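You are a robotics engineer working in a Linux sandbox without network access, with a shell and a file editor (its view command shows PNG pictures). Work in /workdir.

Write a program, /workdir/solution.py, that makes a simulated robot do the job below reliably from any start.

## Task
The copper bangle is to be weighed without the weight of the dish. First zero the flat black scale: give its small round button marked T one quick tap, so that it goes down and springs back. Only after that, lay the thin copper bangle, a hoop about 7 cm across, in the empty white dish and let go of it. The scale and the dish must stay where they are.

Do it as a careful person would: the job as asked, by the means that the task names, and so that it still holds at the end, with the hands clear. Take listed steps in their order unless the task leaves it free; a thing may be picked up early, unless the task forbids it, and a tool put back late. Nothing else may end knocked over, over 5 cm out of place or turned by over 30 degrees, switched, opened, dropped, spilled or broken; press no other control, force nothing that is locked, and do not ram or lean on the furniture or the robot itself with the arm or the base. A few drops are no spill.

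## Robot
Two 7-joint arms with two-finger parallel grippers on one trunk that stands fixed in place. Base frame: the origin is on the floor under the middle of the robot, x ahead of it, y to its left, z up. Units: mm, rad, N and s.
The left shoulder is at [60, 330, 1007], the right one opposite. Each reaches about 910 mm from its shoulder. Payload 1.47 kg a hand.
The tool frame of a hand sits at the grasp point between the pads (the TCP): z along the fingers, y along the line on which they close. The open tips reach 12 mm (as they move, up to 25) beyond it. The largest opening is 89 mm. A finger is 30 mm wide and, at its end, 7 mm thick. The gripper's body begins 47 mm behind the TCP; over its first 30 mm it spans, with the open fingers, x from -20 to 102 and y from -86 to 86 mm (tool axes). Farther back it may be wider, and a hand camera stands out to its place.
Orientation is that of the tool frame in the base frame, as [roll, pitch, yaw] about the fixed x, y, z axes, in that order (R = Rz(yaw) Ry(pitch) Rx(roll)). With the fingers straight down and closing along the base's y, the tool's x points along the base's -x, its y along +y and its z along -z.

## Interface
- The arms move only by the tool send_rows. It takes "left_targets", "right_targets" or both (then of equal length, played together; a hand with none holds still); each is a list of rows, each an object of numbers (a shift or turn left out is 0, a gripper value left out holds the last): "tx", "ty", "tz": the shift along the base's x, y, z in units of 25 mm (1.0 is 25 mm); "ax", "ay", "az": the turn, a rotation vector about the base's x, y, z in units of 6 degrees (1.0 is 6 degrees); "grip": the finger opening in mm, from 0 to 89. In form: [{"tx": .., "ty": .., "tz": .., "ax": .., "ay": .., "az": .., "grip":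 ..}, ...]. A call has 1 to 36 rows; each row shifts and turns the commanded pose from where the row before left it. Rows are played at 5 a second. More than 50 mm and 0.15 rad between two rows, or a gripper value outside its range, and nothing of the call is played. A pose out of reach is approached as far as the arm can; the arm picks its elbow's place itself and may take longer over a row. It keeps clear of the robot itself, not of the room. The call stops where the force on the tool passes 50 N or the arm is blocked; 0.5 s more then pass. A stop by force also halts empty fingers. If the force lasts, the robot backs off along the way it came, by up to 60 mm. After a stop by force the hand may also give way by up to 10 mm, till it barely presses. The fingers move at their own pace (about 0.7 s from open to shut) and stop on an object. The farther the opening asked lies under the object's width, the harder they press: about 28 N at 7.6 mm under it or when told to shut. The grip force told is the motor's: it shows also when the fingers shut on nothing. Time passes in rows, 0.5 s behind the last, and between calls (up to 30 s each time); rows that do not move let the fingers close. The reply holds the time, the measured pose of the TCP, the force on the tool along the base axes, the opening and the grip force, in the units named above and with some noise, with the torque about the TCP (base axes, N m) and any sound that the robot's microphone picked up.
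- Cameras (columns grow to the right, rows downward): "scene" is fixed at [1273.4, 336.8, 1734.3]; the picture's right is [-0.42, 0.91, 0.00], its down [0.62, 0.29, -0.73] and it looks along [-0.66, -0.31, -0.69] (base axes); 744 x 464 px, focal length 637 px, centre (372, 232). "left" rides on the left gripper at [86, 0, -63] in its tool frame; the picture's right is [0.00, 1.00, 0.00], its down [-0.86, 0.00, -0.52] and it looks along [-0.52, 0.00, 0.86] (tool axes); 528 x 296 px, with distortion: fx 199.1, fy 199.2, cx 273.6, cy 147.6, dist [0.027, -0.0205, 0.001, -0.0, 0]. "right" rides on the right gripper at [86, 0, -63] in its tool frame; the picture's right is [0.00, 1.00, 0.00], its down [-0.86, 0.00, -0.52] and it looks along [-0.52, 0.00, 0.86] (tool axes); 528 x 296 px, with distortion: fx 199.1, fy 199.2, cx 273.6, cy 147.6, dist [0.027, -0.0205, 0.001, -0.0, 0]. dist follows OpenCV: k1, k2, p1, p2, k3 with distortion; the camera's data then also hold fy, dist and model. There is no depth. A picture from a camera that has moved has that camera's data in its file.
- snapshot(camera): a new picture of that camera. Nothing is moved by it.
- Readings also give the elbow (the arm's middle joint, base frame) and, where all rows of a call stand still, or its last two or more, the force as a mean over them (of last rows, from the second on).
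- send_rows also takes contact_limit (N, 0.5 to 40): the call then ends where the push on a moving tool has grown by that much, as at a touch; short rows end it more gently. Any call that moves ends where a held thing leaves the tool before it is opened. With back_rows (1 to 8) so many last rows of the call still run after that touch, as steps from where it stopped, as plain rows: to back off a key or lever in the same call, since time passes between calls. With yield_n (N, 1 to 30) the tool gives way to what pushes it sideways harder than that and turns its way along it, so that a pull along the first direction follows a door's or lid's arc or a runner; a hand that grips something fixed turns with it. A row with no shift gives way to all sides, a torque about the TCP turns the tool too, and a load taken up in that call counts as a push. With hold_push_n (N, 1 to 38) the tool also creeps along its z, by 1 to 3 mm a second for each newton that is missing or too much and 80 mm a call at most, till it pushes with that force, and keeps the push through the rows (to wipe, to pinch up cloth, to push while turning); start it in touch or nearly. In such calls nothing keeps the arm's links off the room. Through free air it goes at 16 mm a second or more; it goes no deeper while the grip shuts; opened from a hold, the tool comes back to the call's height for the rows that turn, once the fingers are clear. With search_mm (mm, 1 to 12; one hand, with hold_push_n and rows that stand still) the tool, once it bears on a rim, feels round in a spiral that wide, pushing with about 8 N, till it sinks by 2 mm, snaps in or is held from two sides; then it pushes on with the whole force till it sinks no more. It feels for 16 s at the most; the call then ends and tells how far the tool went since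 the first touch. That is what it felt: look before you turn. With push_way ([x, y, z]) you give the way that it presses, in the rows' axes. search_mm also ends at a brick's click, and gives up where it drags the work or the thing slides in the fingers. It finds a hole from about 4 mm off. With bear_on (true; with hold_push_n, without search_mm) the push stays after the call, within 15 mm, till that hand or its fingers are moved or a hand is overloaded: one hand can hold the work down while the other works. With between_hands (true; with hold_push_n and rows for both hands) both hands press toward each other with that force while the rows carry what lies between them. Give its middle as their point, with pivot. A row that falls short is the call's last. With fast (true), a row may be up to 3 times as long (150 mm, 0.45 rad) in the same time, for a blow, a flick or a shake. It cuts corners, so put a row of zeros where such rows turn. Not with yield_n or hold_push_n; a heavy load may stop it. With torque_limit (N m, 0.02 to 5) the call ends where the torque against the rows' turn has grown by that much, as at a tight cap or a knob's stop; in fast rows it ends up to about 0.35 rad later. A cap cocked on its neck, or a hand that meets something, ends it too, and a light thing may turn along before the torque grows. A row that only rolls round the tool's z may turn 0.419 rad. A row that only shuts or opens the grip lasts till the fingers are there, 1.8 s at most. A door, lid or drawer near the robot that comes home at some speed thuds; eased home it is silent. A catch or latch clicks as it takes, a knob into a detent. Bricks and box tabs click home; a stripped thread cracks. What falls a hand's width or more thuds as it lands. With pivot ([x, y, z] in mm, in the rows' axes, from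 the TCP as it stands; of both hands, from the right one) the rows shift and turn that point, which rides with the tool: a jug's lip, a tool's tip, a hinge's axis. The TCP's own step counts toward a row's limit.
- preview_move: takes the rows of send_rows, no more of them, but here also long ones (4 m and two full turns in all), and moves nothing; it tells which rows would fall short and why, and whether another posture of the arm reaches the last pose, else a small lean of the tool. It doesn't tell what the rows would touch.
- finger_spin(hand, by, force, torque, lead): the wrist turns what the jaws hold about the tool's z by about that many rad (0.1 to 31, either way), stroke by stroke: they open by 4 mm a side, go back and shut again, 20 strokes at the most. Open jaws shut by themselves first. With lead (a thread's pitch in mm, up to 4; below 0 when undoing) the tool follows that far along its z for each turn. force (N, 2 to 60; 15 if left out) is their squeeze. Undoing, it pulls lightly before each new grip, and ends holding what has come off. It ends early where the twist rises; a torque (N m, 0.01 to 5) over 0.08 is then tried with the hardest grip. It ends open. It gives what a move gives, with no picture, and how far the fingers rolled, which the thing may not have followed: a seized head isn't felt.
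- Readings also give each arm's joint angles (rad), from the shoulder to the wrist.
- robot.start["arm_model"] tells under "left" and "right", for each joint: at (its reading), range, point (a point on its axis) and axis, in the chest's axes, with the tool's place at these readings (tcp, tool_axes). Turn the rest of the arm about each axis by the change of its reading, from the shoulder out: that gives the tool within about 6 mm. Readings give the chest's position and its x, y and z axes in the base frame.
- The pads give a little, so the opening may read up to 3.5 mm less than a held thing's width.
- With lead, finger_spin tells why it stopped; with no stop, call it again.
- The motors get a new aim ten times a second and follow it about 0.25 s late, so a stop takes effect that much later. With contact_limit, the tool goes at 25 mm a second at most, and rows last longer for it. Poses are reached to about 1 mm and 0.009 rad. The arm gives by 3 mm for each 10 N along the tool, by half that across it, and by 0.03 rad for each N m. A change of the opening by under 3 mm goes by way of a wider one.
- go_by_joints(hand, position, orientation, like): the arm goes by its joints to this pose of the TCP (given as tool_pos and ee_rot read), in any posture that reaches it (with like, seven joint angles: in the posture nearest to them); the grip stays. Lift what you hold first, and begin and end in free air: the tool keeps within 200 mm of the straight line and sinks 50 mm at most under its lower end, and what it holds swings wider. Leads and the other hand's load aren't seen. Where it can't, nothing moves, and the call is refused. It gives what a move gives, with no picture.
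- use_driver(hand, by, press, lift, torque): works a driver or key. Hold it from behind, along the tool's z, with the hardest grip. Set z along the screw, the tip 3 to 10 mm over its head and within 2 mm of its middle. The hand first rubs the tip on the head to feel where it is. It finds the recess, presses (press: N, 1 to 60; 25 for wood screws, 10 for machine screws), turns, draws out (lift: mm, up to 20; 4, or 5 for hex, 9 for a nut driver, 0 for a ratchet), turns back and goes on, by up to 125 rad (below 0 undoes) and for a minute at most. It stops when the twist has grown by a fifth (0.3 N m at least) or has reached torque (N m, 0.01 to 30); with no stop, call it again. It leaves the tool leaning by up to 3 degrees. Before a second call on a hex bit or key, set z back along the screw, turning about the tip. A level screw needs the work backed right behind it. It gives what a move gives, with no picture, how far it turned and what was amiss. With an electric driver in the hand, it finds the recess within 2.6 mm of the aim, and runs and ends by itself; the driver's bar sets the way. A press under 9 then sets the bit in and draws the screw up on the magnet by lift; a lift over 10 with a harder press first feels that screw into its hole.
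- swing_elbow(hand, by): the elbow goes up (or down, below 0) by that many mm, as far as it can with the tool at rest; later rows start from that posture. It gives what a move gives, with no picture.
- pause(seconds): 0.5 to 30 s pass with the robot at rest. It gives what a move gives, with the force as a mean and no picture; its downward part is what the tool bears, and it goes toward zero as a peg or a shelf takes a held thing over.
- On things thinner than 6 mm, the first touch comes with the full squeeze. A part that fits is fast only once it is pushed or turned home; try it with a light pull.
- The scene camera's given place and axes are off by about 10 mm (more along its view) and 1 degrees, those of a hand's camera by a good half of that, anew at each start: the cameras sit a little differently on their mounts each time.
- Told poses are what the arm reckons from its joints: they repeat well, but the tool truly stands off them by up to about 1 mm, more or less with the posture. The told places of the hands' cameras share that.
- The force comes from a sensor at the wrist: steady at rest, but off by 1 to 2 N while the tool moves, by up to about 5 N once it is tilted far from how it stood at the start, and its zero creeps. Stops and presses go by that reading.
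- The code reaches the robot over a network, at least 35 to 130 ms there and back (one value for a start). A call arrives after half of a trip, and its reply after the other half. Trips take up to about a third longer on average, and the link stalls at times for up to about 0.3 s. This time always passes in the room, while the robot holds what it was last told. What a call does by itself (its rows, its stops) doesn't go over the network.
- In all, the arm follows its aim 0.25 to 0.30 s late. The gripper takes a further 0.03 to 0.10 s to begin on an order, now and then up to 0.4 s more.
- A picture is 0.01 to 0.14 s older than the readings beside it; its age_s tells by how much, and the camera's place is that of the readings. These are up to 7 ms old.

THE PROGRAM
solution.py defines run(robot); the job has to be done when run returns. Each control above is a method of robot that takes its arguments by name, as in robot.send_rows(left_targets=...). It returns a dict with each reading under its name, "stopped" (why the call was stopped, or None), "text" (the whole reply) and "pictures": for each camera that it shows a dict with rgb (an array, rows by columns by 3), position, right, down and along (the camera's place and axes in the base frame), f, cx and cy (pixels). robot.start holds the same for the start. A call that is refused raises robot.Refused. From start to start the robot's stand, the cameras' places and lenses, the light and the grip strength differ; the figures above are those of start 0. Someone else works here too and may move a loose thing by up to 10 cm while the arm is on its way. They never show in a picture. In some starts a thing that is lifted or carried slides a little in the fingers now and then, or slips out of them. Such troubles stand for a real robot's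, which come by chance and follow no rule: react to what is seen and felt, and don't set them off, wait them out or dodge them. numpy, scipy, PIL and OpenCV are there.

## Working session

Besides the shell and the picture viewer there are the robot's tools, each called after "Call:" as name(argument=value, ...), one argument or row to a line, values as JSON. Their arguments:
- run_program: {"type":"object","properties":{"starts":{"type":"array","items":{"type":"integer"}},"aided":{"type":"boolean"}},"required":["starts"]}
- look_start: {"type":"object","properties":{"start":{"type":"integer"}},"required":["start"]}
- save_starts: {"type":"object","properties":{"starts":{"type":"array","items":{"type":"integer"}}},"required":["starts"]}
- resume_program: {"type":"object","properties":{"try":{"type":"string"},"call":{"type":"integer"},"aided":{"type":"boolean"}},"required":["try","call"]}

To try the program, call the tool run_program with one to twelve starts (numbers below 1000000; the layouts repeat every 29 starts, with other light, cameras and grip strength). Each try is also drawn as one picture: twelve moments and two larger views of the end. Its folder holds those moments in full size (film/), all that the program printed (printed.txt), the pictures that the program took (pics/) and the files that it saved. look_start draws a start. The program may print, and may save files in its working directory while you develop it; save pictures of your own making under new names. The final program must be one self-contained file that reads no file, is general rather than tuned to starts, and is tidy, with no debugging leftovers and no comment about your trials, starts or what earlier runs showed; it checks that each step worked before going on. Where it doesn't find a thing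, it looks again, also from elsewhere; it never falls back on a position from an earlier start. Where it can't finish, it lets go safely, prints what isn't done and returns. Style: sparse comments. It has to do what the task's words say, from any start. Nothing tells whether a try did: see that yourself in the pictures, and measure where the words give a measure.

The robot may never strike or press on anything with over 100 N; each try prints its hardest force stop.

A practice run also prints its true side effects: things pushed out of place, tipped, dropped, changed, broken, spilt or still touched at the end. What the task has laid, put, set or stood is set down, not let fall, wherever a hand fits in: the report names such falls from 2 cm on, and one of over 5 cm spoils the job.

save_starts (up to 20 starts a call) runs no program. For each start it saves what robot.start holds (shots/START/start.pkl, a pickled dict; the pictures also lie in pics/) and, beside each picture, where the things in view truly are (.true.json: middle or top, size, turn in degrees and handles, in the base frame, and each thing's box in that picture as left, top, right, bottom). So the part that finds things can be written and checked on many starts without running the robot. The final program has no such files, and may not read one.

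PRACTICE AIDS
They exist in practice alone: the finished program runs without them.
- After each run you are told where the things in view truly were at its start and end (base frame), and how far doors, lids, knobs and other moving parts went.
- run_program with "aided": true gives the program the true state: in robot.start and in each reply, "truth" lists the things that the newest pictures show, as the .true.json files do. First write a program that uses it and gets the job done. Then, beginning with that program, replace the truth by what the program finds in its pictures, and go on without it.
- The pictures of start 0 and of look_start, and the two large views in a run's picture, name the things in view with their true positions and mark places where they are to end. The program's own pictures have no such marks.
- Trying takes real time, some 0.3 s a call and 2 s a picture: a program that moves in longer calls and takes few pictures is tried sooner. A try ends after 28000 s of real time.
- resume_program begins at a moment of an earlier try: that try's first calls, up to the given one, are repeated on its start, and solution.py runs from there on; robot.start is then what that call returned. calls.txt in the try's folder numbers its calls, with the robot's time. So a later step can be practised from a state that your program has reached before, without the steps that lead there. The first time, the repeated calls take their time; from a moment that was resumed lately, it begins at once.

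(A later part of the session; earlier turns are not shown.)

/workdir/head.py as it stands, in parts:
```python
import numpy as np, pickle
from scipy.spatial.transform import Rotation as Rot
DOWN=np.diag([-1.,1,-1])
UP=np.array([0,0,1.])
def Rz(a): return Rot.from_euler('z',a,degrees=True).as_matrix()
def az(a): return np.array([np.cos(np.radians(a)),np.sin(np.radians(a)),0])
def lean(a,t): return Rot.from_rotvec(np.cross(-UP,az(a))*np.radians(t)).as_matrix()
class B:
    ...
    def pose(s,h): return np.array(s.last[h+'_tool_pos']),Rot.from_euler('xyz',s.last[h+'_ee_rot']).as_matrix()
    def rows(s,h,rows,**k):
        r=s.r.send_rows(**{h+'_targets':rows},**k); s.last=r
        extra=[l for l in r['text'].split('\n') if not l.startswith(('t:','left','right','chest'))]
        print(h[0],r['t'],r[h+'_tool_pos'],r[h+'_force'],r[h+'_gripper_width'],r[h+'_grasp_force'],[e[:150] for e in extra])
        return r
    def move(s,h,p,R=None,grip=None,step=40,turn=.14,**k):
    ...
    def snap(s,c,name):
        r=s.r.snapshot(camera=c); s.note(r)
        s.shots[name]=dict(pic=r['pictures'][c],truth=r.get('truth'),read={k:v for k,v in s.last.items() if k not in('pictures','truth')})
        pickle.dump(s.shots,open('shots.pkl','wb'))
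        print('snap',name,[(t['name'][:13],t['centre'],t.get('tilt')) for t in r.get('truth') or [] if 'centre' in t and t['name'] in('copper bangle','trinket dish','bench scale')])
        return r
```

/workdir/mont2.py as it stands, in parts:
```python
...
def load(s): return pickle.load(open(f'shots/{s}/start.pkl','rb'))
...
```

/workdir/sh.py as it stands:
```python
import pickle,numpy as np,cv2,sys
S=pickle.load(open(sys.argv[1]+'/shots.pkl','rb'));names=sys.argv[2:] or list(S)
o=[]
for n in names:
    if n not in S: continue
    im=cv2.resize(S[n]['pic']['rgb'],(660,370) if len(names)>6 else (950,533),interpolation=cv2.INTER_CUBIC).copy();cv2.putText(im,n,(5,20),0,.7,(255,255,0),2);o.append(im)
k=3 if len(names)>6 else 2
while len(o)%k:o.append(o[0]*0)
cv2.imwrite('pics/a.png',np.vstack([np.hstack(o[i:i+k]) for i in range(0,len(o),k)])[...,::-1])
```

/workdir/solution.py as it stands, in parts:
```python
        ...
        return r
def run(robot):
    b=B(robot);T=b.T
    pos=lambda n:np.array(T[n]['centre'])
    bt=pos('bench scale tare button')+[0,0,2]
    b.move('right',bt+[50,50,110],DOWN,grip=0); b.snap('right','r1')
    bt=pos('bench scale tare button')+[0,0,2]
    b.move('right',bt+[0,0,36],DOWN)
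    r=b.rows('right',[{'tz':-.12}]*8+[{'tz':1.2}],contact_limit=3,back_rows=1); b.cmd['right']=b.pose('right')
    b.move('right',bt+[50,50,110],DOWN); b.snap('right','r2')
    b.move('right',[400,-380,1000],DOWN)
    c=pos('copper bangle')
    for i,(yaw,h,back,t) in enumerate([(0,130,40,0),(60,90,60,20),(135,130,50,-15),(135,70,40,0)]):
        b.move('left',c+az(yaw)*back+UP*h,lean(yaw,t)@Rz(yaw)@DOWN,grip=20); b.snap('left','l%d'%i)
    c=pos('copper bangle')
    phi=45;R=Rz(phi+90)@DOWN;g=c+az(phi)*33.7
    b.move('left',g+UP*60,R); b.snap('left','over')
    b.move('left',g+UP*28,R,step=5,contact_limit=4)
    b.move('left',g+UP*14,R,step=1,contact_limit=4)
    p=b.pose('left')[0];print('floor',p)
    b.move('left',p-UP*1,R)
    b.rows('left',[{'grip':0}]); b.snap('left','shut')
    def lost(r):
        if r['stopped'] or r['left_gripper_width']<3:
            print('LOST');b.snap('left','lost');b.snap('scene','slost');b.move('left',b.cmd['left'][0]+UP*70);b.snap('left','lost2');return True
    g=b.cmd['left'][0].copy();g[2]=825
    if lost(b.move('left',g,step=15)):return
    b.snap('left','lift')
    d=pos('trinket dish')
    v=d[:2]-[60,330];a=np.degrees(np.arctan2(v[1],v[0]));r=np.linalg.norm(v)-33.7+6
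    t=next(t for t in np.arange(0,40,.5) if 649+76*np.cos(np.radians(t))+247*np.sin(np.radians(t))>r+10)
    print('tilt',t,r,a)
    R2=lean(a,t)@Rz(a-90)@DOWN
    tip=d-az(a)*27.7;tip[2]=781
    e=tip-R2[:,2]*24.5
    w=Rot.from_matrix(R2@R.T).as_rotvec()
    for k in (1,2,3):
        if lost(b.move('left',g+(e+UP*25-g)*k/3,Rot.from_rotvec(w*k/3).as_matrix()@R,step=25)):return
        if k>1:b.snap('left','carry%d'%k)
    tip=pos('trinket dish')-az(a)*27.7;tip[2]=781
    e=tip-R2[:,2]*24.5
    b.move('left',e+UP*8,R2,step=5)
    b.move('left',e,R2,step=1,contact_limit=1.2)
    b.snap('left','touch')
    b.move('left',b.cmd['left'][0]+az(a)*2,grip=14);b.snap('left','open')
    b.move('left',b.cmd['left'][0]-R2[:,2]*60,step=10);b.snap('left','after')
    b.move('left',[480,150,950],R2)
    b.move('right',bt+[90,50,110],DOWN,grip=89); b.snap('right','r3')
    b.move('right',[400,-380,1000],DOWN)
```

View /workdir/runs/006_start3/film.png

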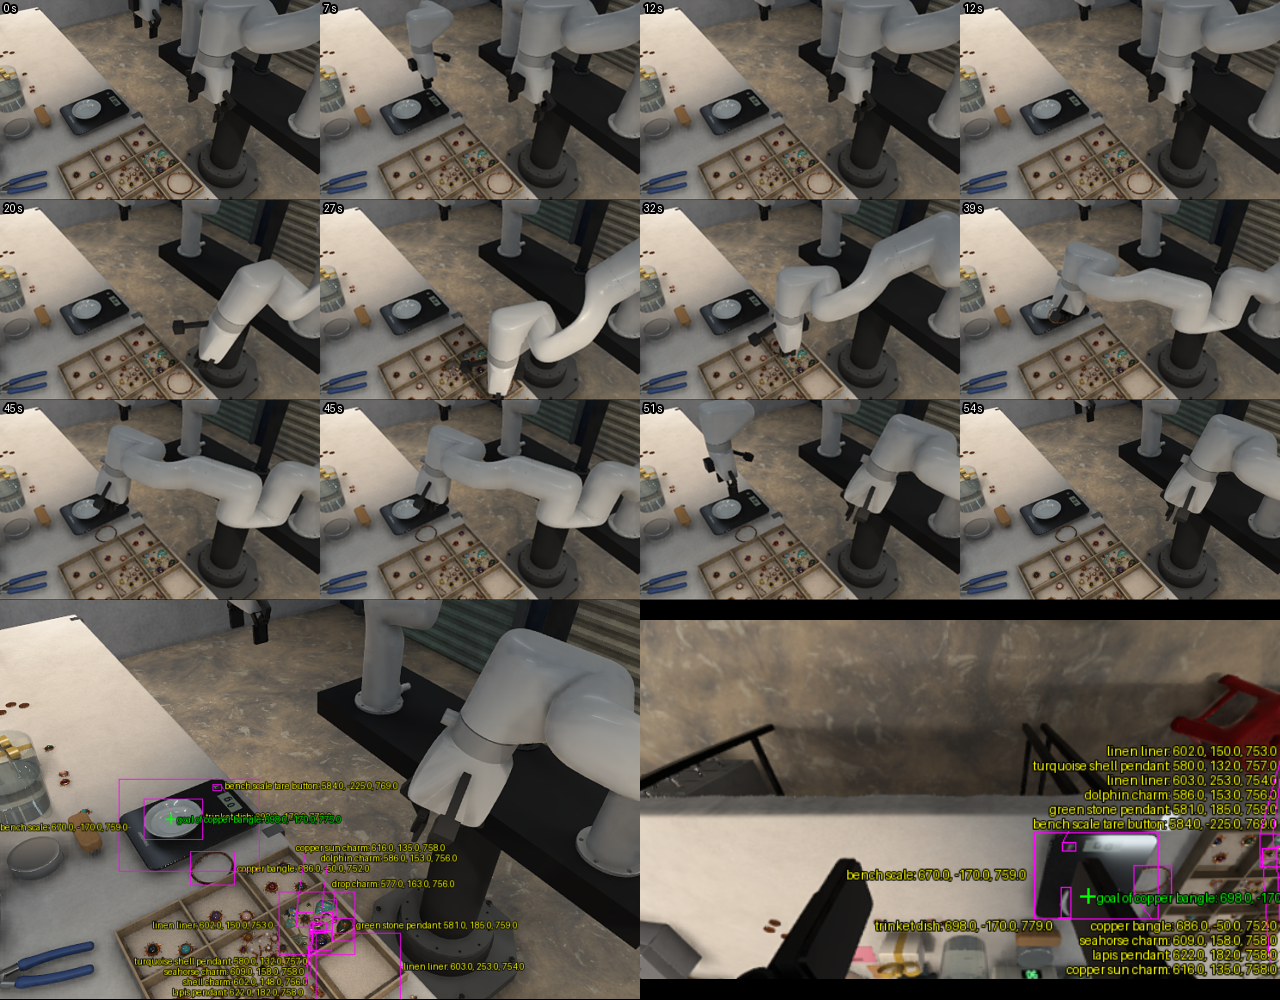

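```bash
cd /workdir; python3 - <<'E'
import pickle,numpy as np,json
for s in range(0,40,2):
    d=pickle.load(open(f'shots/{s}/start.pkl','rb'))
    print(s,np.round(d['left_joint angles'],1),np.round(d['right_joint angles'],1))
import glob
seen={}
for f in glob.glob('runs/00[3-6]_start0/*.pkl'):
    S=pickle.load(open(f,'rb'))
    for v in (S.values() if 'shots' in f else [S]):
        for t in v.get('truth') or []:
            if 'foot_top_z' in t and t['foot_top_z'][1]>768: seen[t['name']]=(t['centre'],t['size'],t['foot_top_z'])
for k,v in seen.items():print(k,v)
E
cat head.py > solution.py; python3 - <<'E'
s=open('/workdir/solution.py').read()
s=s.replace("import numpy as np, pickle","import numpy as np, pickle\nLOG=open('log.txt','w')\ndef print(*a): LOG.write(' '.join(map(str,a))+'\\n'); LOG.flush()")
s=s.replace("if not l.startswith(('t:','left','right','chest'))","if not l.startswith(('t:','left_','right_','chest','left joints','right joints'))")
s+='''    def joints(s,h,p,yaw):
        sg=1 if h=='left' else -1
        a=np.arctan2(p[1]-330*sg,p[0]-60);R=Rz(yaw)@DOWN
        like=[-sg*a,.2,0,1.9,0,1.2,-np.pi+sg*(np.radians(yaw)-a)]
        r=s.r.go_by_joints(hand=h,position=[float(v) for v in p],orientation=Rot.from_matrix(R).as_euler('xyz').tolist(),like=[float(v) for v in like])
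        print('joints',h,r['t'],s.last[h+'_joint angles'],'->',r[h+'_joint angles'],r[h+'_tool_pos'],r['stopped']);s.last=r;s.cmd[h]=(np.array(p,float),R)
    def view(s,h,c,yaw,dist,off,tl,name,grip=None):
        R=lean(yaw,tl)@Rz(yaw)@DOWN
        cam=c+dist*(UP*np.cos(np.radians(off))-az(yaw)*np.sin(np.radians(off)))
        s.move(h,cam-R@[86,0,-63],R,grip=grip);s.snap(h,name)
'''
open('/workdir/head.py','w').write(s)
s+='''
def run(robot):
    b=B(robot);T=b.T
    pos=lambda n:np.array(T[n]['centre'])
    bt=pos('bench scale tare button')+[0,0,2]
    b.joints('right',bt+[30,0,180],-30); b.snap('right','r0')
    b.view('right',bt+[20,40,0],-30,170,15,-15,'r1',grip=0)
    bt=pos('bench scale tare button')+[0,0,2]
    R=Rz(-30)@DOWN
    b.move('right',bt+[0,0,70],R); b.snap('right','r1b')
    b.move('right',bt+[0,0,36],R)
    r=b.rows('right',[{'tz':-.16}]*6+[{'tz':1.2}],contact_limit=3,back_rows=1); b.cmd['right']=b.pose('right')
    b.view('right',bt+[20,40,0],-30,170,15,-15,'r2')
    b.move('right',[450,-400,1000],R)
    c=pos('copper bangle')
    b.joints('left',c+[0,30,190],45); b.snap('left','l0')
    for i,v in enumerate([(45,150,15,-15),(110,165,25,10),(175,150,15,-15)]):
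        b.view('left',c,*v,'l%d'%(i+1),grip=20)
    c=pos('copper bangle')
    phi=45;R=Rz(phi+90)@DOWN;g=c+az(phi)*33.7
    b.move('left',g+UP*60,R); b.snap('left','over')
    b.move('left',g+UP*28,R,step=5,contact_limit=4)
    b.move('left',g+UP*14,R,step=1,contact_limit=4)
    p=b.pose('left')[0];print('floor',p)
    b.move('left',p-UP*1,R)
    b.rows('left',[{'grip':0}])
    def lost(r):
        if r['stopped'] or r['left_gripper_width']<3:
            print('LOST');b.snap('left','lost');b.snap('scene','slost');b.move('left',b.cmd['left'][0]+UP*70);b.snap('left','lost2');return True
    g=b.cmd['left'][0].copy();g[2]=825
    if lost(b.move('left',g,step=15)):return
    b.snap('left','lift')
    d=pos('trinket dish');sh=22.7
    v=d[:2]-[60,330];a=np.degrees(np.arctan2(v[1],v[0]));r=np.linalg.norm(v)-sh
    t=next(t for t in np.arange(12,40,.5) if 649+76*np.cos(np.radians(t))+247*np.sin(np.radians(t))>r+6)
    print('tilt',t,r,a)
    R2=lean(a,t)@Rz(a-90)@DOWN
    tip=d-az(a)*sh;tip[2]=778+11.3*np.sin(np.radians(t))
    e=tip-R2[:,2]*24.5
    w=Rot.from_matrix(R2@R.T).as_rotvec()
    for k in (2.4,3):
        if lost(b.move('left',g+(e+UP*30-g)*k/3,Rot.from_rotvec(w*k/3).as_matrix()@R,step=25)):return
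        b.snap('left','carry%d'%k)
    tip[:2]=(pos('trinket dish')-az(a)*sh)[:2]
    e=tip-R2[:,2]*24.5
    b.move('left',e+UP*8,R2,step=5)
    b.move('left',e,R2,step=1,contact_limit=1.2)
    b.snap('left','touch')
    b.move('left',b.cmd['left'][0]+az(a)*1,grip=14);b.snap('left','open')
    b.move('left',b.cmd['left'][0]-R2[:,2]*60,step=10);b.snap('left','after')
    b.move('left',[480,150,950],R2)
    b.view('right',d,-30,190,15,-15,'r3')
    b.move('right',[450,-400,1000],Rz(-30)@DOWN)
'''
open('/workdir/solution.py','w').write(s);open('/workdir/aided3.py','w').write(s)
E
cat > lg.sh <<'E'
for d in $(ls -d runs/$1_* | sort -V); do echo $d; grep -v "\[\]$" $d/log.txt | grep -v "snap [lr][0-3]\|snap over\|^floor\|snap after" | sed "s/('bench scale'[^)]*), //; s/copper bangle/B/; s/trinket dish/D/; s/the force on the tool changed.*//; s/\.0//g"| cut -c1-170; done
E
```

```text
0 [ 0.8 -0.2 -0.3  2.  -0.1  1.3 -2.6] [ 1.3 -0.7 -0.8  2.2 -0.5  1.5 -2.4]
2 [ 0.6 -0.1 -0.1  2.1 -0.   1.1 -2.6] [-1.1  0.5  1.5  1.9 -0.6  1.3 -2.5]
4 [ 1.1 -0.4 -0.4  2.1 -0.1  1.4 -2.4] [ 1.5 -0.9 -0.9  2.1 -0.6  1.7 -2.4]
6 [ 0.7 -0.3 -0.2  2.  -0.1  1.4 -2.7] [ 1.7 -0.8 -1.2  2.1 -0.7  1.4 -2.3]
8 [ 0.7 -0.2 -0.2  2.  -0.   1.3 -2.6] [ 1.4 -0.7 -0.8  2.2 -0.5  1.4 -2.4]
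10 [ 1.3 -0.2 -0.7  2.1 -0.2  1.3 -2.5] [ 2.  -0.8 -1.6  1.7 -0.8  1.4 -2.6]
12 [ 0.5 -0.   0.1  1.9  0.   1.3 -2.6] [ 1.2 -0.5 -1.   2.1 -0.4  1.3 -2.7]
14 [ 0.9 -0.2 -0.4  2.  -0.1  1.3 -2.6] [ 1.3 -0.2 -1.   2.1 -0.2  1.2 -2.8]
16 [ 0.7 -0.3 -0.3  2.1 -0.1  1.4 -2.7] [ 1.5 -0.3 -0.9  2.1 -0.3  1.3 -2.5]
18 [ 0.5 -0.1  0.   2.   0.   1.3 -2.6] [ 1.4 -0.5 -0.8  2.1 -0.4  1.4 -2.4]
20 [ 0.9 -0.4 -0.3  2.1 -0.1  1.4 -2.5] [ 1.4 -0.6 -0.8  2.2 -0.4  1.4 -2.4]
22 [ 0.5 -0.1  0.   2.   0.   1.2 -2.6] [ 1.5 -0.2 -1.2  2.1 -0.2  1.2 -2.8]
24 [ 0.7 -0.3 -0.3  2.1 -0.1  1.3 -2.7] [ 1.4 -0.7 -1.   2.2 -0.6  1.4 -2.5]
26 [ 0.7 -0.3 -0.2  2.  -0.1  1.4 -2.7] [ 1.5 -0.7 -1.   2.2 -0.6  1.4 -2.4]
28 [ 0.8 -0.2 -0.3  2.1 -0.   1.2 -2.6] [ 1.4 -0.6 -0.8  2.1 -0.4  1.5 -2.4]
30 [ 0.6 -0.4 -0.3  2.1 -0.1  1.4 -2.7] [ 1.4 -0.4 -0.9  2.1 -0.3  1.3 -2.4]
32 [ 1.3 -0.3 -0.8  2.1 -0.2  1.2 -2.5] [ 1.4 -0.6 -0.8  2.2 -0.4  1.5 -2.4]
34 [ 0.6 -0.1 -0.2  2.1 -0.   1.1 -2.7] [ 1.4 -0.6 -0.8  2.2 -0.4  1.4 -2.4]
36 [-0.5  0.4  0.8  1.7 -0.3  1.2 -2.7] [ 1.4 -0.6 -0.8  2.1 -0.4  1.5 -2.4]
38 [ 0.7 -0.4 -0.3  2.1 -0.1  1.4 -2.7] [ 1.5 -0.4 -0.9  2.  -0.3  1.4 -2.4]
trinket dish ([648.0, -220.0, 779.0], [104.0, 101.0, 22.0], [768.0, 790.0])
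jewellery brush ([790.0, -290.0, 767.0], [95.0, 36.0, 34.0], [750.0, 784.0])
polish tin lid ([878.0, -285.0, 771.0], [86.0, 84.0, 9.0], [766.0, 775.0])
metal polish tin ([878.0, -285.0, 761.0], [80.0, 80.0, 22.0], [750.0, 772.0])
wide plain copper ring ([627.0, 201.0, 765.0], [28.0, 23.0, 26.0], [752.0, 778.0])
peridot copper ring ([666.0, 183.0, 761.0], [30.0, 30.0, 17.0], [753.0, 770.0])
copper bangle ([548.0, 199.0, 772.0], [76.0, 76.0, 7.0], [768.0, 776.0])
```

Call:
run_program(
  starts=[3,6,7,8,9,10,11,12],
  aided=true,
)

```text
start 3: the program ran to its end; ended at 54 s after 42 calls; force stops 0; side effects: none; picture: runs/007_start3/film.png
truly, at the start (base frame, mm): bench scale tare button middle [584.0, -225.0, 769.0], slid to -0.0 (shut 0.0, open 2.0); copper bangle middle [597.0, 250.0, 756.0], turned -90.0 degrees; trinket dish top [698.0, -170.0, 775.0], turned -90.0 degrees; bench scale middle [670.0, -170.0, 759.0], turned -90.0 degrees; trinket dish middle [698.0, -170.0, 779.0], turned -90.0 degrees; green stone pendant middle [581.0, 185.0, 759.0], turned -90.0 degrees; drop charm middle [577.0, 163.0, 756.0], turned -90.0 degrees; dolphin charm middle [586.0, 153.0, 756.0], turned -90.0 degrees; turquoise shell pendant middle [580.0, 132.0, 757.0], turned -90.0 degrees; linen liner middle [602.0, 252.0, 754.0], turned -90.0 degrees; seahorse charm middle [609.0, 158.0, 758.0], turned -90.0 degrees; shell charm middle [602.0, 148.0, 756.0], turned -90.0 degrees; linen liner middle [602.0, 150.0, 753.0], turned -90.0 degrees; lapis pendant middle [622.0, 182.0, 758.0], turned -90.0 degrees; copper sun charm middle [616.0, 135.0, 758.0], turned -90.0 degrees; malachite sun pendant middle [585.0, 78.0, 758.0], turned -90.0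 degrees
truly, at the end (base frame, mm): bench scale tare button middle [584.0, -225.0, 769.0], slid to -0.0 (shut 0.0, open 2.0); copper bangle middle [698.0, -170.0, 777.0], turned 7.0 degrees; trinket dish top [697.0, -169.0, 775.0], turned -90.0 degrees; bench scale middle [670.0, -170.0, 759.0], turned -90.0 degrees; trinket dish middle [697.0, -169.0, 779.0], turned -90.0 degrees; turquoise shell pendant middle [580.0, 132.0, 757.0], turned -90.0 degrees; drop charm middle [577.0, 163.0, 756.0], turned -90.0 degrees; green stone pendant middle [581.0, 185.0, 759.0], turned -90.0 degrees; dolphin charm middle [586.0, 153.0, 756.0], turned -90.0 degrees; shell charm middle [602.0, 148.0, 756.0], turned -90.0 degrees; linen liner middle [602.0, 150.0, 753.0], turned -90.0 degrees; malachite sun pendant middle [585.0, 78.0, 758.0], turned -90.0 degrees; seahorse charm middle [609.0, 158.0, 758.0], turned -90.0 degrees; copper sun charm middle [616.0, 135.0, 758.0], turned -90.0 degrees; lapis pendant middle [622.0, 182.0, 758.0], turned -90.0 degrees; fish bead middle [626.0, 112.0, 757.0], turned -90.0 degrees
truly, parts that move: bench scale tare button slides from 0 (shut) to 2 (open) mm: -0 at the start, -0 to -0 on the way, -0 at the end

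start 6: the program ran to its end; ended at 55 s after 42 calls; force stops 0; side effects: none; picture: runs/007_start6/film.png
truly, at the start (base frame, mm): bench scale tare button middle [534.0, -225.0, 769.0], slid to -0.0 (shut 0.0, open 2.0); copper bangle middle [547.0, 250.0, 756.0], turned -90.0 degrees; trinket dish top [648.0, -170.0, 775.0], turned -90.0 degrees; bench scale middle [620.0, -170.0, 759.0], turned -90.0 degrees; trinket dish middle [648.0, -170.0, 779.0], turned -90.0 degrees; green stone pendant middle [531.0, 185.0, 759.0], turned -90.0 degrees; turquoise shell pendant middle [530.0, 132.0, 757.0], turned -90.0 degrees; dolphin charm middle [536.0, 153.0, 756.0], turned -90.0 degrees; seahorse charm middle [559.0, 158.0, 758.0], turned -90.0 degrees; linen liner middle [552.0, 150.0, 753.0], turned -90.0 degrees; lapis pendant middle [572.0, 182.0, 758.0], turned -90.0 degrees; malachite sun pendant middle [535.0, 78.0, 758.0], turned -90.0 degrees; copper sun charm middle [566.0, 135.0, 758.0], turned -90.0 degrees; linen liner middle [552.0, 252.0, 754.0], turned -90.0 degrees; fish bead middle [576.0, 112.0, 757.0], turned -90.0 degrees; ray charm middle [594.0, 155.0, 755.0], turned -90.0 degrees
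truly, at the end (base frame, mm): bench scale tare button middle [534.0, -225.0, 769.0], slid to -0.0 (shut 0.0, open 2.0); copper bangle middle [649.0, -171.0, 777.0], turned 5.0 degrees; trinket dish top [647.0, -169.0, 775.0], turned -90.0 degrees; bench scale middle [620.0, -170.0, 759.0], turned -90.0 degrees; trinket dish middle [647.0, -169.0, 779.0], turned -90.0 degrees; turquoise shell pendant middle [530.0, 132.0, 757.0], turned -90.0 degrees; green stone pendant middle [531.0, 185.0, 759.0], turned -90.0 degrees; dolphin charm middle [536.0, 153.0, 756.0], turned -90.0 degrees; seahorse charm middle [559.0, 158.0, 758.0], turned -90.0 degrees; linen liner middle [552.0, 150.0, 753.0], turned -90.0 degrees; copper sun charm middle [566.0, 135.0, 758.0], turned -90.0 degrees; malachite sun pendant middle [535.0, 78.0, 758.0], turned -90.0 degrees; lapis pendant middle [572.0, 182.0, 758.0], turned -90.0 degrees; enamel charm middle [591.0, 128.0, 756.0], turned -90.0 degrees; ray charm middle [594.0, 155.0, 755.0], turned -90.0 degrees; linen liner middle [552.0, 48.0, 754.0], turned -90.0 degrees
truly, parts that move: bench scale tare button slides from 0 (shut) to 2 (open) mm: -0 at the start, -0 to -0 on the way, -0 at the end

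start 7: the program ran to its end; ended at 56 s after 42 calls; force stops 0; side effects: none; picture: runs/007_start7/film.png
truly, at the start (base frame, mm): bench scale tare button middle [584.0, -225.0, 769.0], slid to -0.0 (shut 0.0, open 2.0); copper bangle middle [597.0, 250.0, 756.0], turned -90.0 degrees; trinket dish top [698.0, -170.0, 775.0], turned -90.0 degrees; bench scale middle [670.0, -170.0, 759.0], turned -90.0 degrees; trinket dish middle [698.0, -170.0, 779.0], turned -90.0 degrees; turquoise shell pendant middle [580.0, 132.0, 757.0], turned -90.0 degrees; drop charm middle [577.0, 163.0, 756.0], turned -90.0 degrees; green stone pendant middle [581.0, 185.0, 759.0], turned -90.0 degrees; dolphin charm middle [586.0, 153.0, 756.0], turned -90.0 degrees; malachite sun pendant middle [585.0, 78.0, 758.0], turned -90.0 degrees; shell charm middle [602.0, 148.0, 756.0], turned -90.0 degrees; linen liner middle [602.0, 150.0, 753.0], turned -90.0 degrees; seahorse charm middle [609.0, 158.0, 758.0], turned -90.0 degrees; copper sun charm middle [616.0, 135.0, 758.0], turned -90.0 degrees; lapis pendant middle [622.0, 182.0, 758.0], turned -90.0 degrees; fish bead middle [626.0, 112.0, 757.0], turned -90.0 degrees
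truly, at the end (base frame, mm): bench scale tare button middle [584.0, -225.0, 769.0], slid to -0.0 (shut 0.0, open 2.0); copper bangle middle [698.0, -170.0, 777.0], turned 7.0 degrees; trinket dish top [696.0, -168.0, 775.0], turned -90.0 degrees; bench scale middle [670.0, -170.0, 759.0], turned -90.0 degrees; trinket dish middle [696.0, -168.0, 779.0], turned -90.0 degrees; turquoise shell pendant middle [580.0, 132.0, 757.0], turned -90.0 degrees; drop charm middle [577.0, 163.0, 756.0], turned -90.0 degrees; green stone pendant middle [581.0, 185.0, 759.0], turned -90.0 degrees; dolphin charm middle [586.0, 153.0, 756.0], turned -90.0 degrees; shell charm middle [602.0, 148.0, 756.0], turned -90.0 degrees; linen liner middle [602.0, 150.0, 753.0], turned -90.0 degrees; malachite sun pendant middle [585.0, 78.0, 758.0], turned -90.0 degrees; seahorse charm middle [609.0, 158.0, 758.0], turned -90.0 degrees; copper sun charm middle [616.0, 135.0, 758.0], turned -90.0 degrees; lapis pendant middle [622.0, 182.0, 758.0], turned -90.0 degrees; fish bead middle [626.0, 112.0, 757.0], turned -90.0 degrees
truly, parts that move: bench scale tare button slides from 0 (shut) to 2 (open) mm: -0 at the start, -0 to -0 on the way, -0 at the end

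start 8: the program ran to its end; ended at 53 s after 42 calls; force stops 0; side effects: none; picture: runs/007_start8/film.png
truly, at the start (base frame, mm): bench scale tare button middle [534.0, -275.0, 769.0], slid to -0.0 (shut 0.0, open 2.0); copper bangle middle [547.0, 200.0, 756.0], turned -90.0 degrees; trinket dish top [648.0, -220.0, 775.0], turned -90.0 degrees; bench scale middle [620.0, -220.0, 759.0], turned -90.0 degrees; trinket dish middle [648.0, -220.0, 779.0], turned -90.0 degrees; green stone pendant middle [531.0, 135.0, 759.0], turned -90.0 degrees; drop charm middle [527.0, 113.0, 756.0], turned -90.0 degrees; turquoise shell pendant middle [530.0, 82.0, 757.0], turned -90.0 degrees; dolphin charm middle [536.0, 103.0, 756.0], turned -90.0 degrees; shell charm middle [552.0, 98.0, 756.0], turned -90.0 degrees; seahorse charm middle [559.0, 108.0, 758.0], turned -90.0 degrees; linen liner middle [552.0, 100.0, 753.0], turned -90.0 degrees; lapis pendant middle [572.0, 132.0, 758.0], turned -90.0 degrees; copper sun charm middle [566.0, 85.0, 758.0], turned -90.0 degrees; malachite sun pendant middle [535.0, 28.0, 758.0], turned -90.0 degrees; linen liner middle [552.0, 202.0, 754.0], turned -90.0 degrees
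truly, at the end (base frame, mm): bench scale tare button middle [534.0, -275.0, 769.0], slid to -0.0 (shut 0.0, open 2.0); copper bangle middle [648.0, -220.0, 777.0], turned 3.0 degrees; trinket dish top [646.0, -218.0, 775.0], turned -90.0 degrees; bench scale middle [620.0, -220.0, 759.0], turned -90.0 degrees; trinket dish middle [646.0, -218.0, 779.0], turned -90.0 degrees; green stone pendant middle [531.0, 135.0, 759.0], turned -90.0 degrees; drop charm middle [527.0, 113.0, 756.0], turned -90.0 degrees; dolphin charm middle [536.0, 103.0, 756.0], turned -90.0 degrees; turquoise shell pendant middle [530.0, 82.0, 757.0], turned -90.0 degrees; seahorse charm middle [559.0, 108.0, 758.0], turned -90.0 degrees; lapis pendant middle [572.0, 132.0, 758.0], turned -90.0 degrees; shell charm middle [552.0, 98.0, 756.0], turned -90.0 degrees; linen liner middle [552.0, 100.0, 753.0], turned -90.0 degrees; linen liner middle [553.0, 203.0, 754.0], turned -90.0 degrees; copper sun charm middle [566.0, 85.0, 758.0], turned -90.0 degrees; ray charm middle [594.0, 105.0, 755.0], turned -90.0 degrees
truly, parts that move: bench scale tare button slides from 0 (shut) to 2 (open) mm: -0 at the start, -0 to -0 on the way, -0 at the end

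start 9: the program ran to its end; ended at 54 s after 42 calls; force stops 0; side effects: none; picture: runs/007_start9/film.png
truly, at the start (base frame, mm): bench scale tare button middle [584.0, -175.0, 769.0], slid to -0.0 (shut 0.0, open 2.0); copper bangle middle [597.0, 300.0, 756.0], turned -90.0 degrees; trinket dish top [698.0, -120.0, 775.0], turned -90.0 degrees; bench scale middle [670.0, -120.0, 759.0], turned -90.0 degrees; trinket dish middle [698.0, -120.0, 779.0], turned -90.0 degrees; green stone pendant middle [581.0, 235.0, 759.0], turned -90.0 degrees; turquoise shell pendant middle [580.0, 182.0, 757.0], turned -90.0 degrees; dolphin charm middle [586.0, 203.0, 756.0], turned -90.0 degrees; shell charm middle [602.0, 198.0, 756.0], turned -90.0 degrees; seahorse charm middle [609.0, 208.0, 758.0], turned -90.0 degrees; linen liner middle [602.0, 200.0, 753.0], turned -90.0 degrees; lapis pendant middle [622.0, 232.0, 758.0], turned -90.0 degrees; linen liner middle [602.0, 302.0, 754.0], turned -90.0 degrees; copper sun charm middle [616.0, 185.0, 758.0], turned -90.0 degrees; malachite sun pendant middle [585.0, 128.0, 758.0], turned -90.0 degrees; fish bead middle [626.0, 162.0, 757.0], turned -90.0 degrees
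truly, at the end (base frame, mm): bench scale tare button middle [584.0, -175.0, 769.0], slid to -0.0 (shut 0.0, open 2.0); copper bangle middle [699.0, -120.0, 777.0], turned 10.0 degrees; trinket dish top [696.0, -119.0, 775.0], turned -90.0 degrees; bench scale middle [670.0, -120.0, 759.0], turned -90.0 degrees; trinket dish middle [696.0, -119.0, 779.0], turned -90.0 degrees; turquoise shell pendant middle [580.0, 182.0, 757.0], turned -90.0 degrees; malachite sun pendant middle [585.0, 128.0, 758.0], turned -90.0 degrees; dolphin charm middle [586.0, 203.0, 756.0], turned -90.0 degrees; green stone pendant middle [581.0, 235.0, 759.0], turned -90.0 degrees; lapis sun pendant middle [585.0, 73.0, 758.0], turned -90.0 degrees; shell charm middle [602.0, 198.0, 756.0], turned -90.0 degrees; linen liner middle [602.0, 200.0, 753.0], turned -90.0 degrees; linen liner middle [602.0, 98.0, 754.0], turned -90.0 degrees; copper sun charm middle [616.0, 185.0, 758.0], turned -90.0 degrees; seahorse charm middle [609.0, 208.0, 758.0], turned -90.0 degrees; fish bead middle [626.0, 162.0, 757.0], turned -90.0 degrees
truly, parts that move: bench scale tare button slides from 0 (shut) to 2 (open) mm: -0 at the start, -0 to -0 on the way, -0 at the end

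start 10: the program ran to its end; ended at 53 s after 42 calls; force stops 0; side effects: none; picture: runs/007_start10/film.png
truly, at the start (base frame, mm): bench scale tare button middle [534.0, -225.0, 769.0], slid to -0.0 (shut 0.0, open 2.0); copper bangle middle [547.0, 250.0, 756.0], turned -90.0 degrees; trinket dish top [648.0, -170.0, 775.0], turned -90.0 degrees; bench scale middle [620.0, -170.0, 759.0], turned -90.0 degrees; trinket dish middle [648.0, -170.0, 779.0], turned -90.0 degrees; turquoise shell pendant middle [530.0, 132.0, 757.0], turned -90.0 degrees; drop charm middle [527.0, 163.0, 756.0], turned -90.0 degrees; green stone pendant middle [531.0, 185.0, 759.0], turned -90.0 degrees; dolphin charm middle [536.0, 153.0, 756.0], turned -90.0 degrees; malachite sun pendant middle [535.0, 78.0, 758.0], turned -90.0 degrees; shell charm middle [552.0, 148.0, 756.0], turned -90.0 degrees; linen liner middle [552.0, 150.0, 753.0], turned -90.0 degrees; seahorse charm middle [559.0, 158.0, 758.0], turned -90.0 degrees; turquoise wrapped pendant middle [772.0, -323.0, 754.0], turned -90.0 degrees; copper sun charm middle [566.0, 135.0, 758.0], turned -90.0 degrees; fish bead middle [576.0, 112.0, 757.0], turned -90.0 degrees
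truly, at the end (base frame, mm): bench scale tare button middle [534.0, -225.0, 769.0], slid to -0.0 (shut 0.0, open 2.0); copper bangle middle [650.0, -171.0, 777.0], turned 5.0 degrees; trinket dish top [647.0, -169.0, 775.0], turned -90.0 degrees; bench scale middle [620.0, -170.0, 759.0], turned -90.0 degrees; trinket dish middle [647.0, -169.0, 779.0], turned -90.0 degrees; turquoise shell pendant middle [530.0, 132.0, 757.0], turned -90.0 degrees; drop charm middle [527.0, 163.0, 756.0], turned -90.0 degrees; green stone pendant middle [531.0, 185.0, 759.0], turned -90.0 degrees; dolphin charm middle [536.0, 153.0, 756.0], turned -90.0 degrees; shell charm middle [552.0, 148.0, 756.0], turned -90.0 degrees; seahorse charm middle [559.0, 158.0, 758.0], turned -90.0 degrees; linen liner middle [552.0, 150.0, 753.0], turned -90.0 degrees; copper sun charm middle [566.0, 135.0, 758.0], turned -90.0 degrees; malachite sun pendant middle [535.0, 78.0, 758.0], turned -90.0 degrees; lapis pendant middle [572.0, 182.0, 758.0], turned -90.0 degrees; fish bead middle [576.0, 112.0, 757.0], turned -90.0 degrees
truly, parts that move: bench scale tare button slides from 0 (shut) to 2 (open) mm: -0 at the start, -0 to -0 on the way, -0 at the end

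start 11: the program ran to its end; ended at 52 s after 42 calls; force stops 0; side effects: none; picture: runs/007_start11/film.png
truly, at the start (base frame, mm): bench scale tare button middle [584.0, -225.0, 769.0], slid to -0.0 (shut 0.0, open 2.0); copper bangle middle [597.0, 250.0, 756.0], turned -90.0 degrees; trinket dish top [698.0, -170.0, 775.0], turned -90.0 degrees; bench scale middle [670.0, -170.0, 759.0], turned -90.0 degrees; trinket dish middle [698.0, -170.0, 779.0], turned -90.0 degrees; turquoise shell pendant middle [580.0, 132.0, 757.0], turned -90.0 degrees; malachite sun pendant middle [585.0, 78.0, 758.0], turned -90.0 degrees; drop charm middle [577.0, 163.0, 756.0], turned -90.0 degrees; dolphin charm middle [586.0, 153.0, 756.0], turned -90.0 degrees; green stone pendant middle [581.0, 185.0, 759.0], turned -90.0 degrees; lapis sun pendant middle [585.0, 23.0, 758.0], turned -90.0 degrees; shell charm middle [602.0, 148.0, 756.0], turned -90.0 degrees; linen liner middle [602.0, 150.0, 753.0], turned -90.0 degrees; linen liner middle [602.0, 48.0, 754.0], turned -90.0 degrees; seahorse charm middle [609.0, 158.0, 758.0], turned -90.0 degrees; copper sun charm middle [616.0, 135.0, 758.0], turned -90.0 degrees
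truly, at the end (base frame, mm): bench scale tare button middle [584.0, -225.0, 769.0], slid to -0.0 (shut 0.0, open 2.0); copper bangle middle [698.0, -170.0, 777.0], turned 7.0 degrees; trinket dish top [696.0, -169.0, 775.0], turned -90.0 degrees; bench scale middle [670.0, -170.0, 759.0], turned -90.0 degrees; trinket dish middle [696.0, -169.0, 779.0], turned -90.0 degrees; turquoise shell pendant middle [580.0, 132.0, 757.0], turned -90.0 degrees; drop charm middle [577.0, 163.0, 756.0], turned -90.0 degrees; green stone pendant middle [581.0, 185.0, 759.0], turned -90.0 degrees; dolphin charm middle [586.0, 153.0, 756.0], turned -90.0 degrees; shell charm middle [602.0, 148.0, 756.0], turned -90.0 degrees; linen liner middle [602.0, 150.0, 753.0], turned -90.0 degrees; malachite sun pendant middle [585.0, 78.0, 758.0], turned -90.0 degrees; seahorse charm middle [609.0, 158.0, 758.0], turned -90.0 degrees; copper sun charm middle [616.0, 135.0, 758.0], turned -90.0 degrees; lapis pendant middle [622.0, 182.0, 758.0], turned -90.0 degrees; fish bead middle [626.0, 112.0, 757.0], turned -90.0 degrees
truly, parts that move: bench scale tare button slides from 0 (shut) to 2 (open) mm: -0 at the start, -0 to -0 on the way, -0 at the end

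start 12: the program ran to its end; ended at 52 s after 42 calls; force stops 0; side effects: none; picture: runs/007_start12/film.png
truly, at the start (base frame, mm): bench scale tare button middle [534.0, -275.0, 769.0], slid to -0.0 (shut 0.0, open 2.0); copper bangle middle [547.0, 200.0, 756.0], turned -90.0 degrees; trinket dish top [648.0, -220.0, 775.0], turned -90.0 degrees; bench scale middle [620.0, -220.0, 759.0], turned -90.0 degrees; trinket dish middle [648.0, -220.0, 779.0], turned -90.0 degrees; turquoise shell pendant middle [530.0, 82.0, 757.0], turned -90.0 degrees; malachite sun pendant middle [535.0, 28.0, 758.0], turned -90.0 degrees; dolphin charm middle [536.0, 103.0, 756.0], turned -90.0 degrees; green stone pendant middle [531.0, 135.0, 759.0], turned -90.0 degrees; shell charm middle [552.0, 98.0, 756.0], turned -90.0 degrees; linen liner middle [552.0, 100.0, 753.0], turned -90.0 degrees; seahorse charm middle [559.0, 108.0, 758.0], turned -90.0 degrees; copper sun charm middle [566.0, 85.0, 758.0], turned -90.0 degrees; fish bead middle [576.0, 62.0, 757.0], turned -90.0 degrees; lapis sun pendant middle [535.0, -27.0, 758.0], turned -90.0 degrees; linen liner middle [552.0, -2.0, 754.0], turned -90.0 degrees
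truly, at the end (base frame, mm): bench scale tare button middle [534.0, -275.0, 769.0], slid to -0.0 (shut 0.0, open 2.0); copper bangle middle [648.0, -220.0, 777.0], turned 2.0 degrees; trinket dish top [646.0, -219.0, 775.0], turned -90.0 degrees; bench scale middle [620.0, -220.0, 759.0], turned -90.0 degrees; trinket dish middle [646.0, -219.0, 779.0], turned -90.0 degrees; green stone pendant middle [531.0, 135.0, 759.0], turned -90.0 degrees; dolphin charm middle [536.0, 103.0, 756.0], turned -90.0 degrees; turquoise shell pendant middle [530.0, 82.0, 757.0], turned -90.0 degrees; seahorse charm middle [559.0, 108.0, 758.0], turned -90.0 degrees; shell charm middle [552.0, 98.0, 756.0], turned -90.0 degrees; lapis pendant middle [572.0, 132.0, 758.0], turned -90.0 degrees; linen liner middle [552.0, 100.0, 753.0], turned -90.0 degrees; linen liner middle [553.0, 203.0, 754.0], turned -90.0 degrees; copper sun charm middle [566.0, 85.0, 758.0], turned -90.0 degrees; ray charm middle [594.0, 105.0, 755.0], turned -90.0 degrees; fish bead middle [576.0, 62.0, 757.0], turned -90.0 degrees
truly, parts that move: bench scale tare button slides from 0 (shut) to 2 (open) mm: -0 at the start, -0 to -0 on the way, -0 at the end
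```

```bash
cd /workdir; bash lg.sh 007 | grep -v "^joints r\|a touch\|snap carry2\|snap lift"
```

```text
runs/007_start3
joints left 15 [1.864, -0.593, -1.356, 272, -0.607, 1.274, -2.391] -> [01, 0.25, 091, 1.789, -023, 1.105, -2.248] [596.9, 280, 946.4] None
l 28.3 [620.5, 273.9, 779.4] [0, 0.1, 0.6] 20.3 0 ["stopped in row 8 (left hand): 
tilt 17 787.8825065963365 -388576570208169
snap carry3 [('B', [704, -175, 821], 12), ('D', [698, -170, 779], 0)]
snap touch [('B', [704, -175, 791], 12), ('D', [698, -170, 779], 0)]
snap open [('B', [703, -174, 781], 5), ('D', [697, -169, 779], 0)]
r 51 [706.6, -185.3, 882.9] [-0.3, -0.4, -0.2] 0 22.6 ['right hand out of reach, approached as far as the arm can: row 10 (row 10: the arm is stretched; short by 11 mm an
runs/007_start6
joints left 16.2 [0.689, -0.269, -0.246, 242, -066, 1.36, -2.677] -> [098, 084, 003, 202, 002, 154, -2.257] [546.9, 280.4, 946] None
l 29.3 [570.5, 274.3, 779.5] [-0.1, 0.3, 0.8] 20 0.1 ["stopped in row 8 (left hand): 
tilt 12 749.1445439335565 -40.37584867157093
snap carry3 [('B', [654, -177, 814], 4), ('D', [648, -170, 779], 0)]
snap touch [('B', [654, -177, 784], 4), ('D', [648, -170, 779], 0)]
snap open [('B', [653, -175, 781], 7), ('D', [647, -169, 779], 0)]
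runs/007_start7
joints left 16.2 [0.696, -0.199, -0.23, 2.107, -047, 1.23, -2.653] -> [005, 0.25, 098, 1.789, -028, 1.107, -2.248] [596.8, 280.1, 945.8] None
l 30.8 [620.7, 274.2, 779.5] [0.1, 0.2, 1.1] 19.5 0.3 ["stopped in row 7 (left hand): 
tilt 17 787.8825065963365 -388576570208169
snap carry3 [('B', [704, -175, 822], 15), ('D', [698, -170, 779], 0)]
snap touch [('B', [704, -174, 792], 15), ('D', [698, -170, 779], 0)]
snap open [('B', [702, -173, 780], 5), ('D', [696, -169, 779], 0)]
r 53.3 [706.2, -182.9, 881.7] [-0.1, 0.2, -0.4] 0 22.2 ['right hand out of reach, approached as far as the arm can: row 10 (row 10: the arm is stretched; short by 10 mm a
runs/007_start8
joints left 14 [0.716, -0.155, -0.213, 1.95, -033, 1.344, -2.628] -> [0.15, 0.113, 054, 1.965, -007, 168, -2.15] [546.8, 230, 946.3] None
l 27.9 [571.2, 223.9, 779.4] [-0.2, 0, 0.3] 19.5 0.1 ["stopped in row 6 (left hand): 
tilt 16 782.4360133542655 -438749477986291
snap carry3 [('B', [654, -225, 822], 12), ('D', [648, -220, 779], 0)]
snap touch [('B', [654, -225, 792], 12), ('D', [648, -220, 779], 0)]
snap open [('B', [651, -222, 779], 3), ('D', [647, -219, 779], 0)]
runs/007_start9
joints left 15.6 [1.372, -0.325, -125, 28, -0.291, 1.246, -2.676] -> [-042, 0.241, 047, 1.803, -016, 198, -2.344] [597, 330.1, 945.5] None
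l 28.6 [620.8, 324, 779.2] [0, -0.1, 0.6] 20.5 0.1 ["stopped in row 8 (left hand): 
tilt 12 758329889277127 -35.19643239565496
snap carry3 [('B', [704, -126, 817], 9), ('D', [698, -120, 779], 0)]
snap touch [('B', [704, -125, 787], 9), ('D', [698, -120, 779], 0)]
snap open [('B', [703, -124, 781], 6), ('D', [697, -119, 779], 0)]
r 50.2 [699.2, -142.6, 885.7] [0.3, 0, 0] 0 23 ['right hand out of reach, approached as far as the arm can: row 10 (row 10: the arm is stretched; short by 21 mm and 017 r
runs/007_start10
joints left 15.3 [1.283, -0.232, -0.742, 265, -0.164, 1.255, -2.536] -> [014, 089, 091, 2, -005, 154, -2.25] [547.3, 279.8, 945.3] None
l 28.2 [570.8, 274.4, 779.2] [0.1, 0, 0.3] 20.3 0 ["stopped in row 8 (left hand): 
tilt 12 749.1445439335565 -40.37584867157093
snap carry3 [('B', [654, -177, 819], 13), ('D', [648, -170, 779], 0)]
snap touch [('B', [654, -176, 789], 13), ('D', [648, -170, 779], 0)]
snap open [('B', [653, -174, 781], 5), ('D', [648, -170, 779], 0)]
runs/007_start11
joints left 13.6 [0.504, -066, 021, 273, 002, 1.134, -2.618] -> [0, 0.253, 099, 1.785, -023, 1.108, -2.246] [597.5, 281.2, 945.5] None
l 26.3 [620.5, 274.2, 779.7] [-0.3, -0.1, 0.9] 19.6 0.1 ["stopped in row 8 (left hand): 
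tilt 17 787.8825065963365 -388576570208169
snap carry3 [('B', [704, -174, 823], 18), ('D', [698, -170, 779], 0)]
snap touch [('B', [704, -174, 793], 17), ('D', [698, -170, 779], 0)]
snap open [('B', [702, -173, 780], 4), ('D', [697, -169, 779], 0)]
r 48 [707.5, -183.4, 882.2] [0.2, -0.1, -0.5] 0 23 ['right hand out of reach, approached as far as the arm can: row 10 (row 10: the arm is stretched; short by 9 mm and 0 
runs/007_start12
joints left 13.5 [0.483, -007, 0.101, 1.862, 0, 1.286, -2.559] -> [0.126, 0.113, 079, 1.969, -005, 161, -2.149] [547.3, 229.9, 945.5] None
l 26.6 [570.6, 224.6, 779.4] [-0.2, 0.2, 0.4] 19.5 0.2 ["stopped in row 8 (left hand): 
tilt 16 782.4360133542655 -438749477986291
snap carry3 [('B', [654, -226, 823], 17), ('D', [648, -220, 779], 0)]
snap touch [('B', [654, -226, 792], 17), ('D', [648, -220, 779], 0)]
snap open [('B', [652, -224, 781], 6), ('D', [646, -219, 779], 0)]
```

```bash
cd /workdir
python3 sh.py runs/007_start6 r0 r1 r1b l0 l1 l2 l3 over carry2 carry3 after r3
```

```text
(no output)
```

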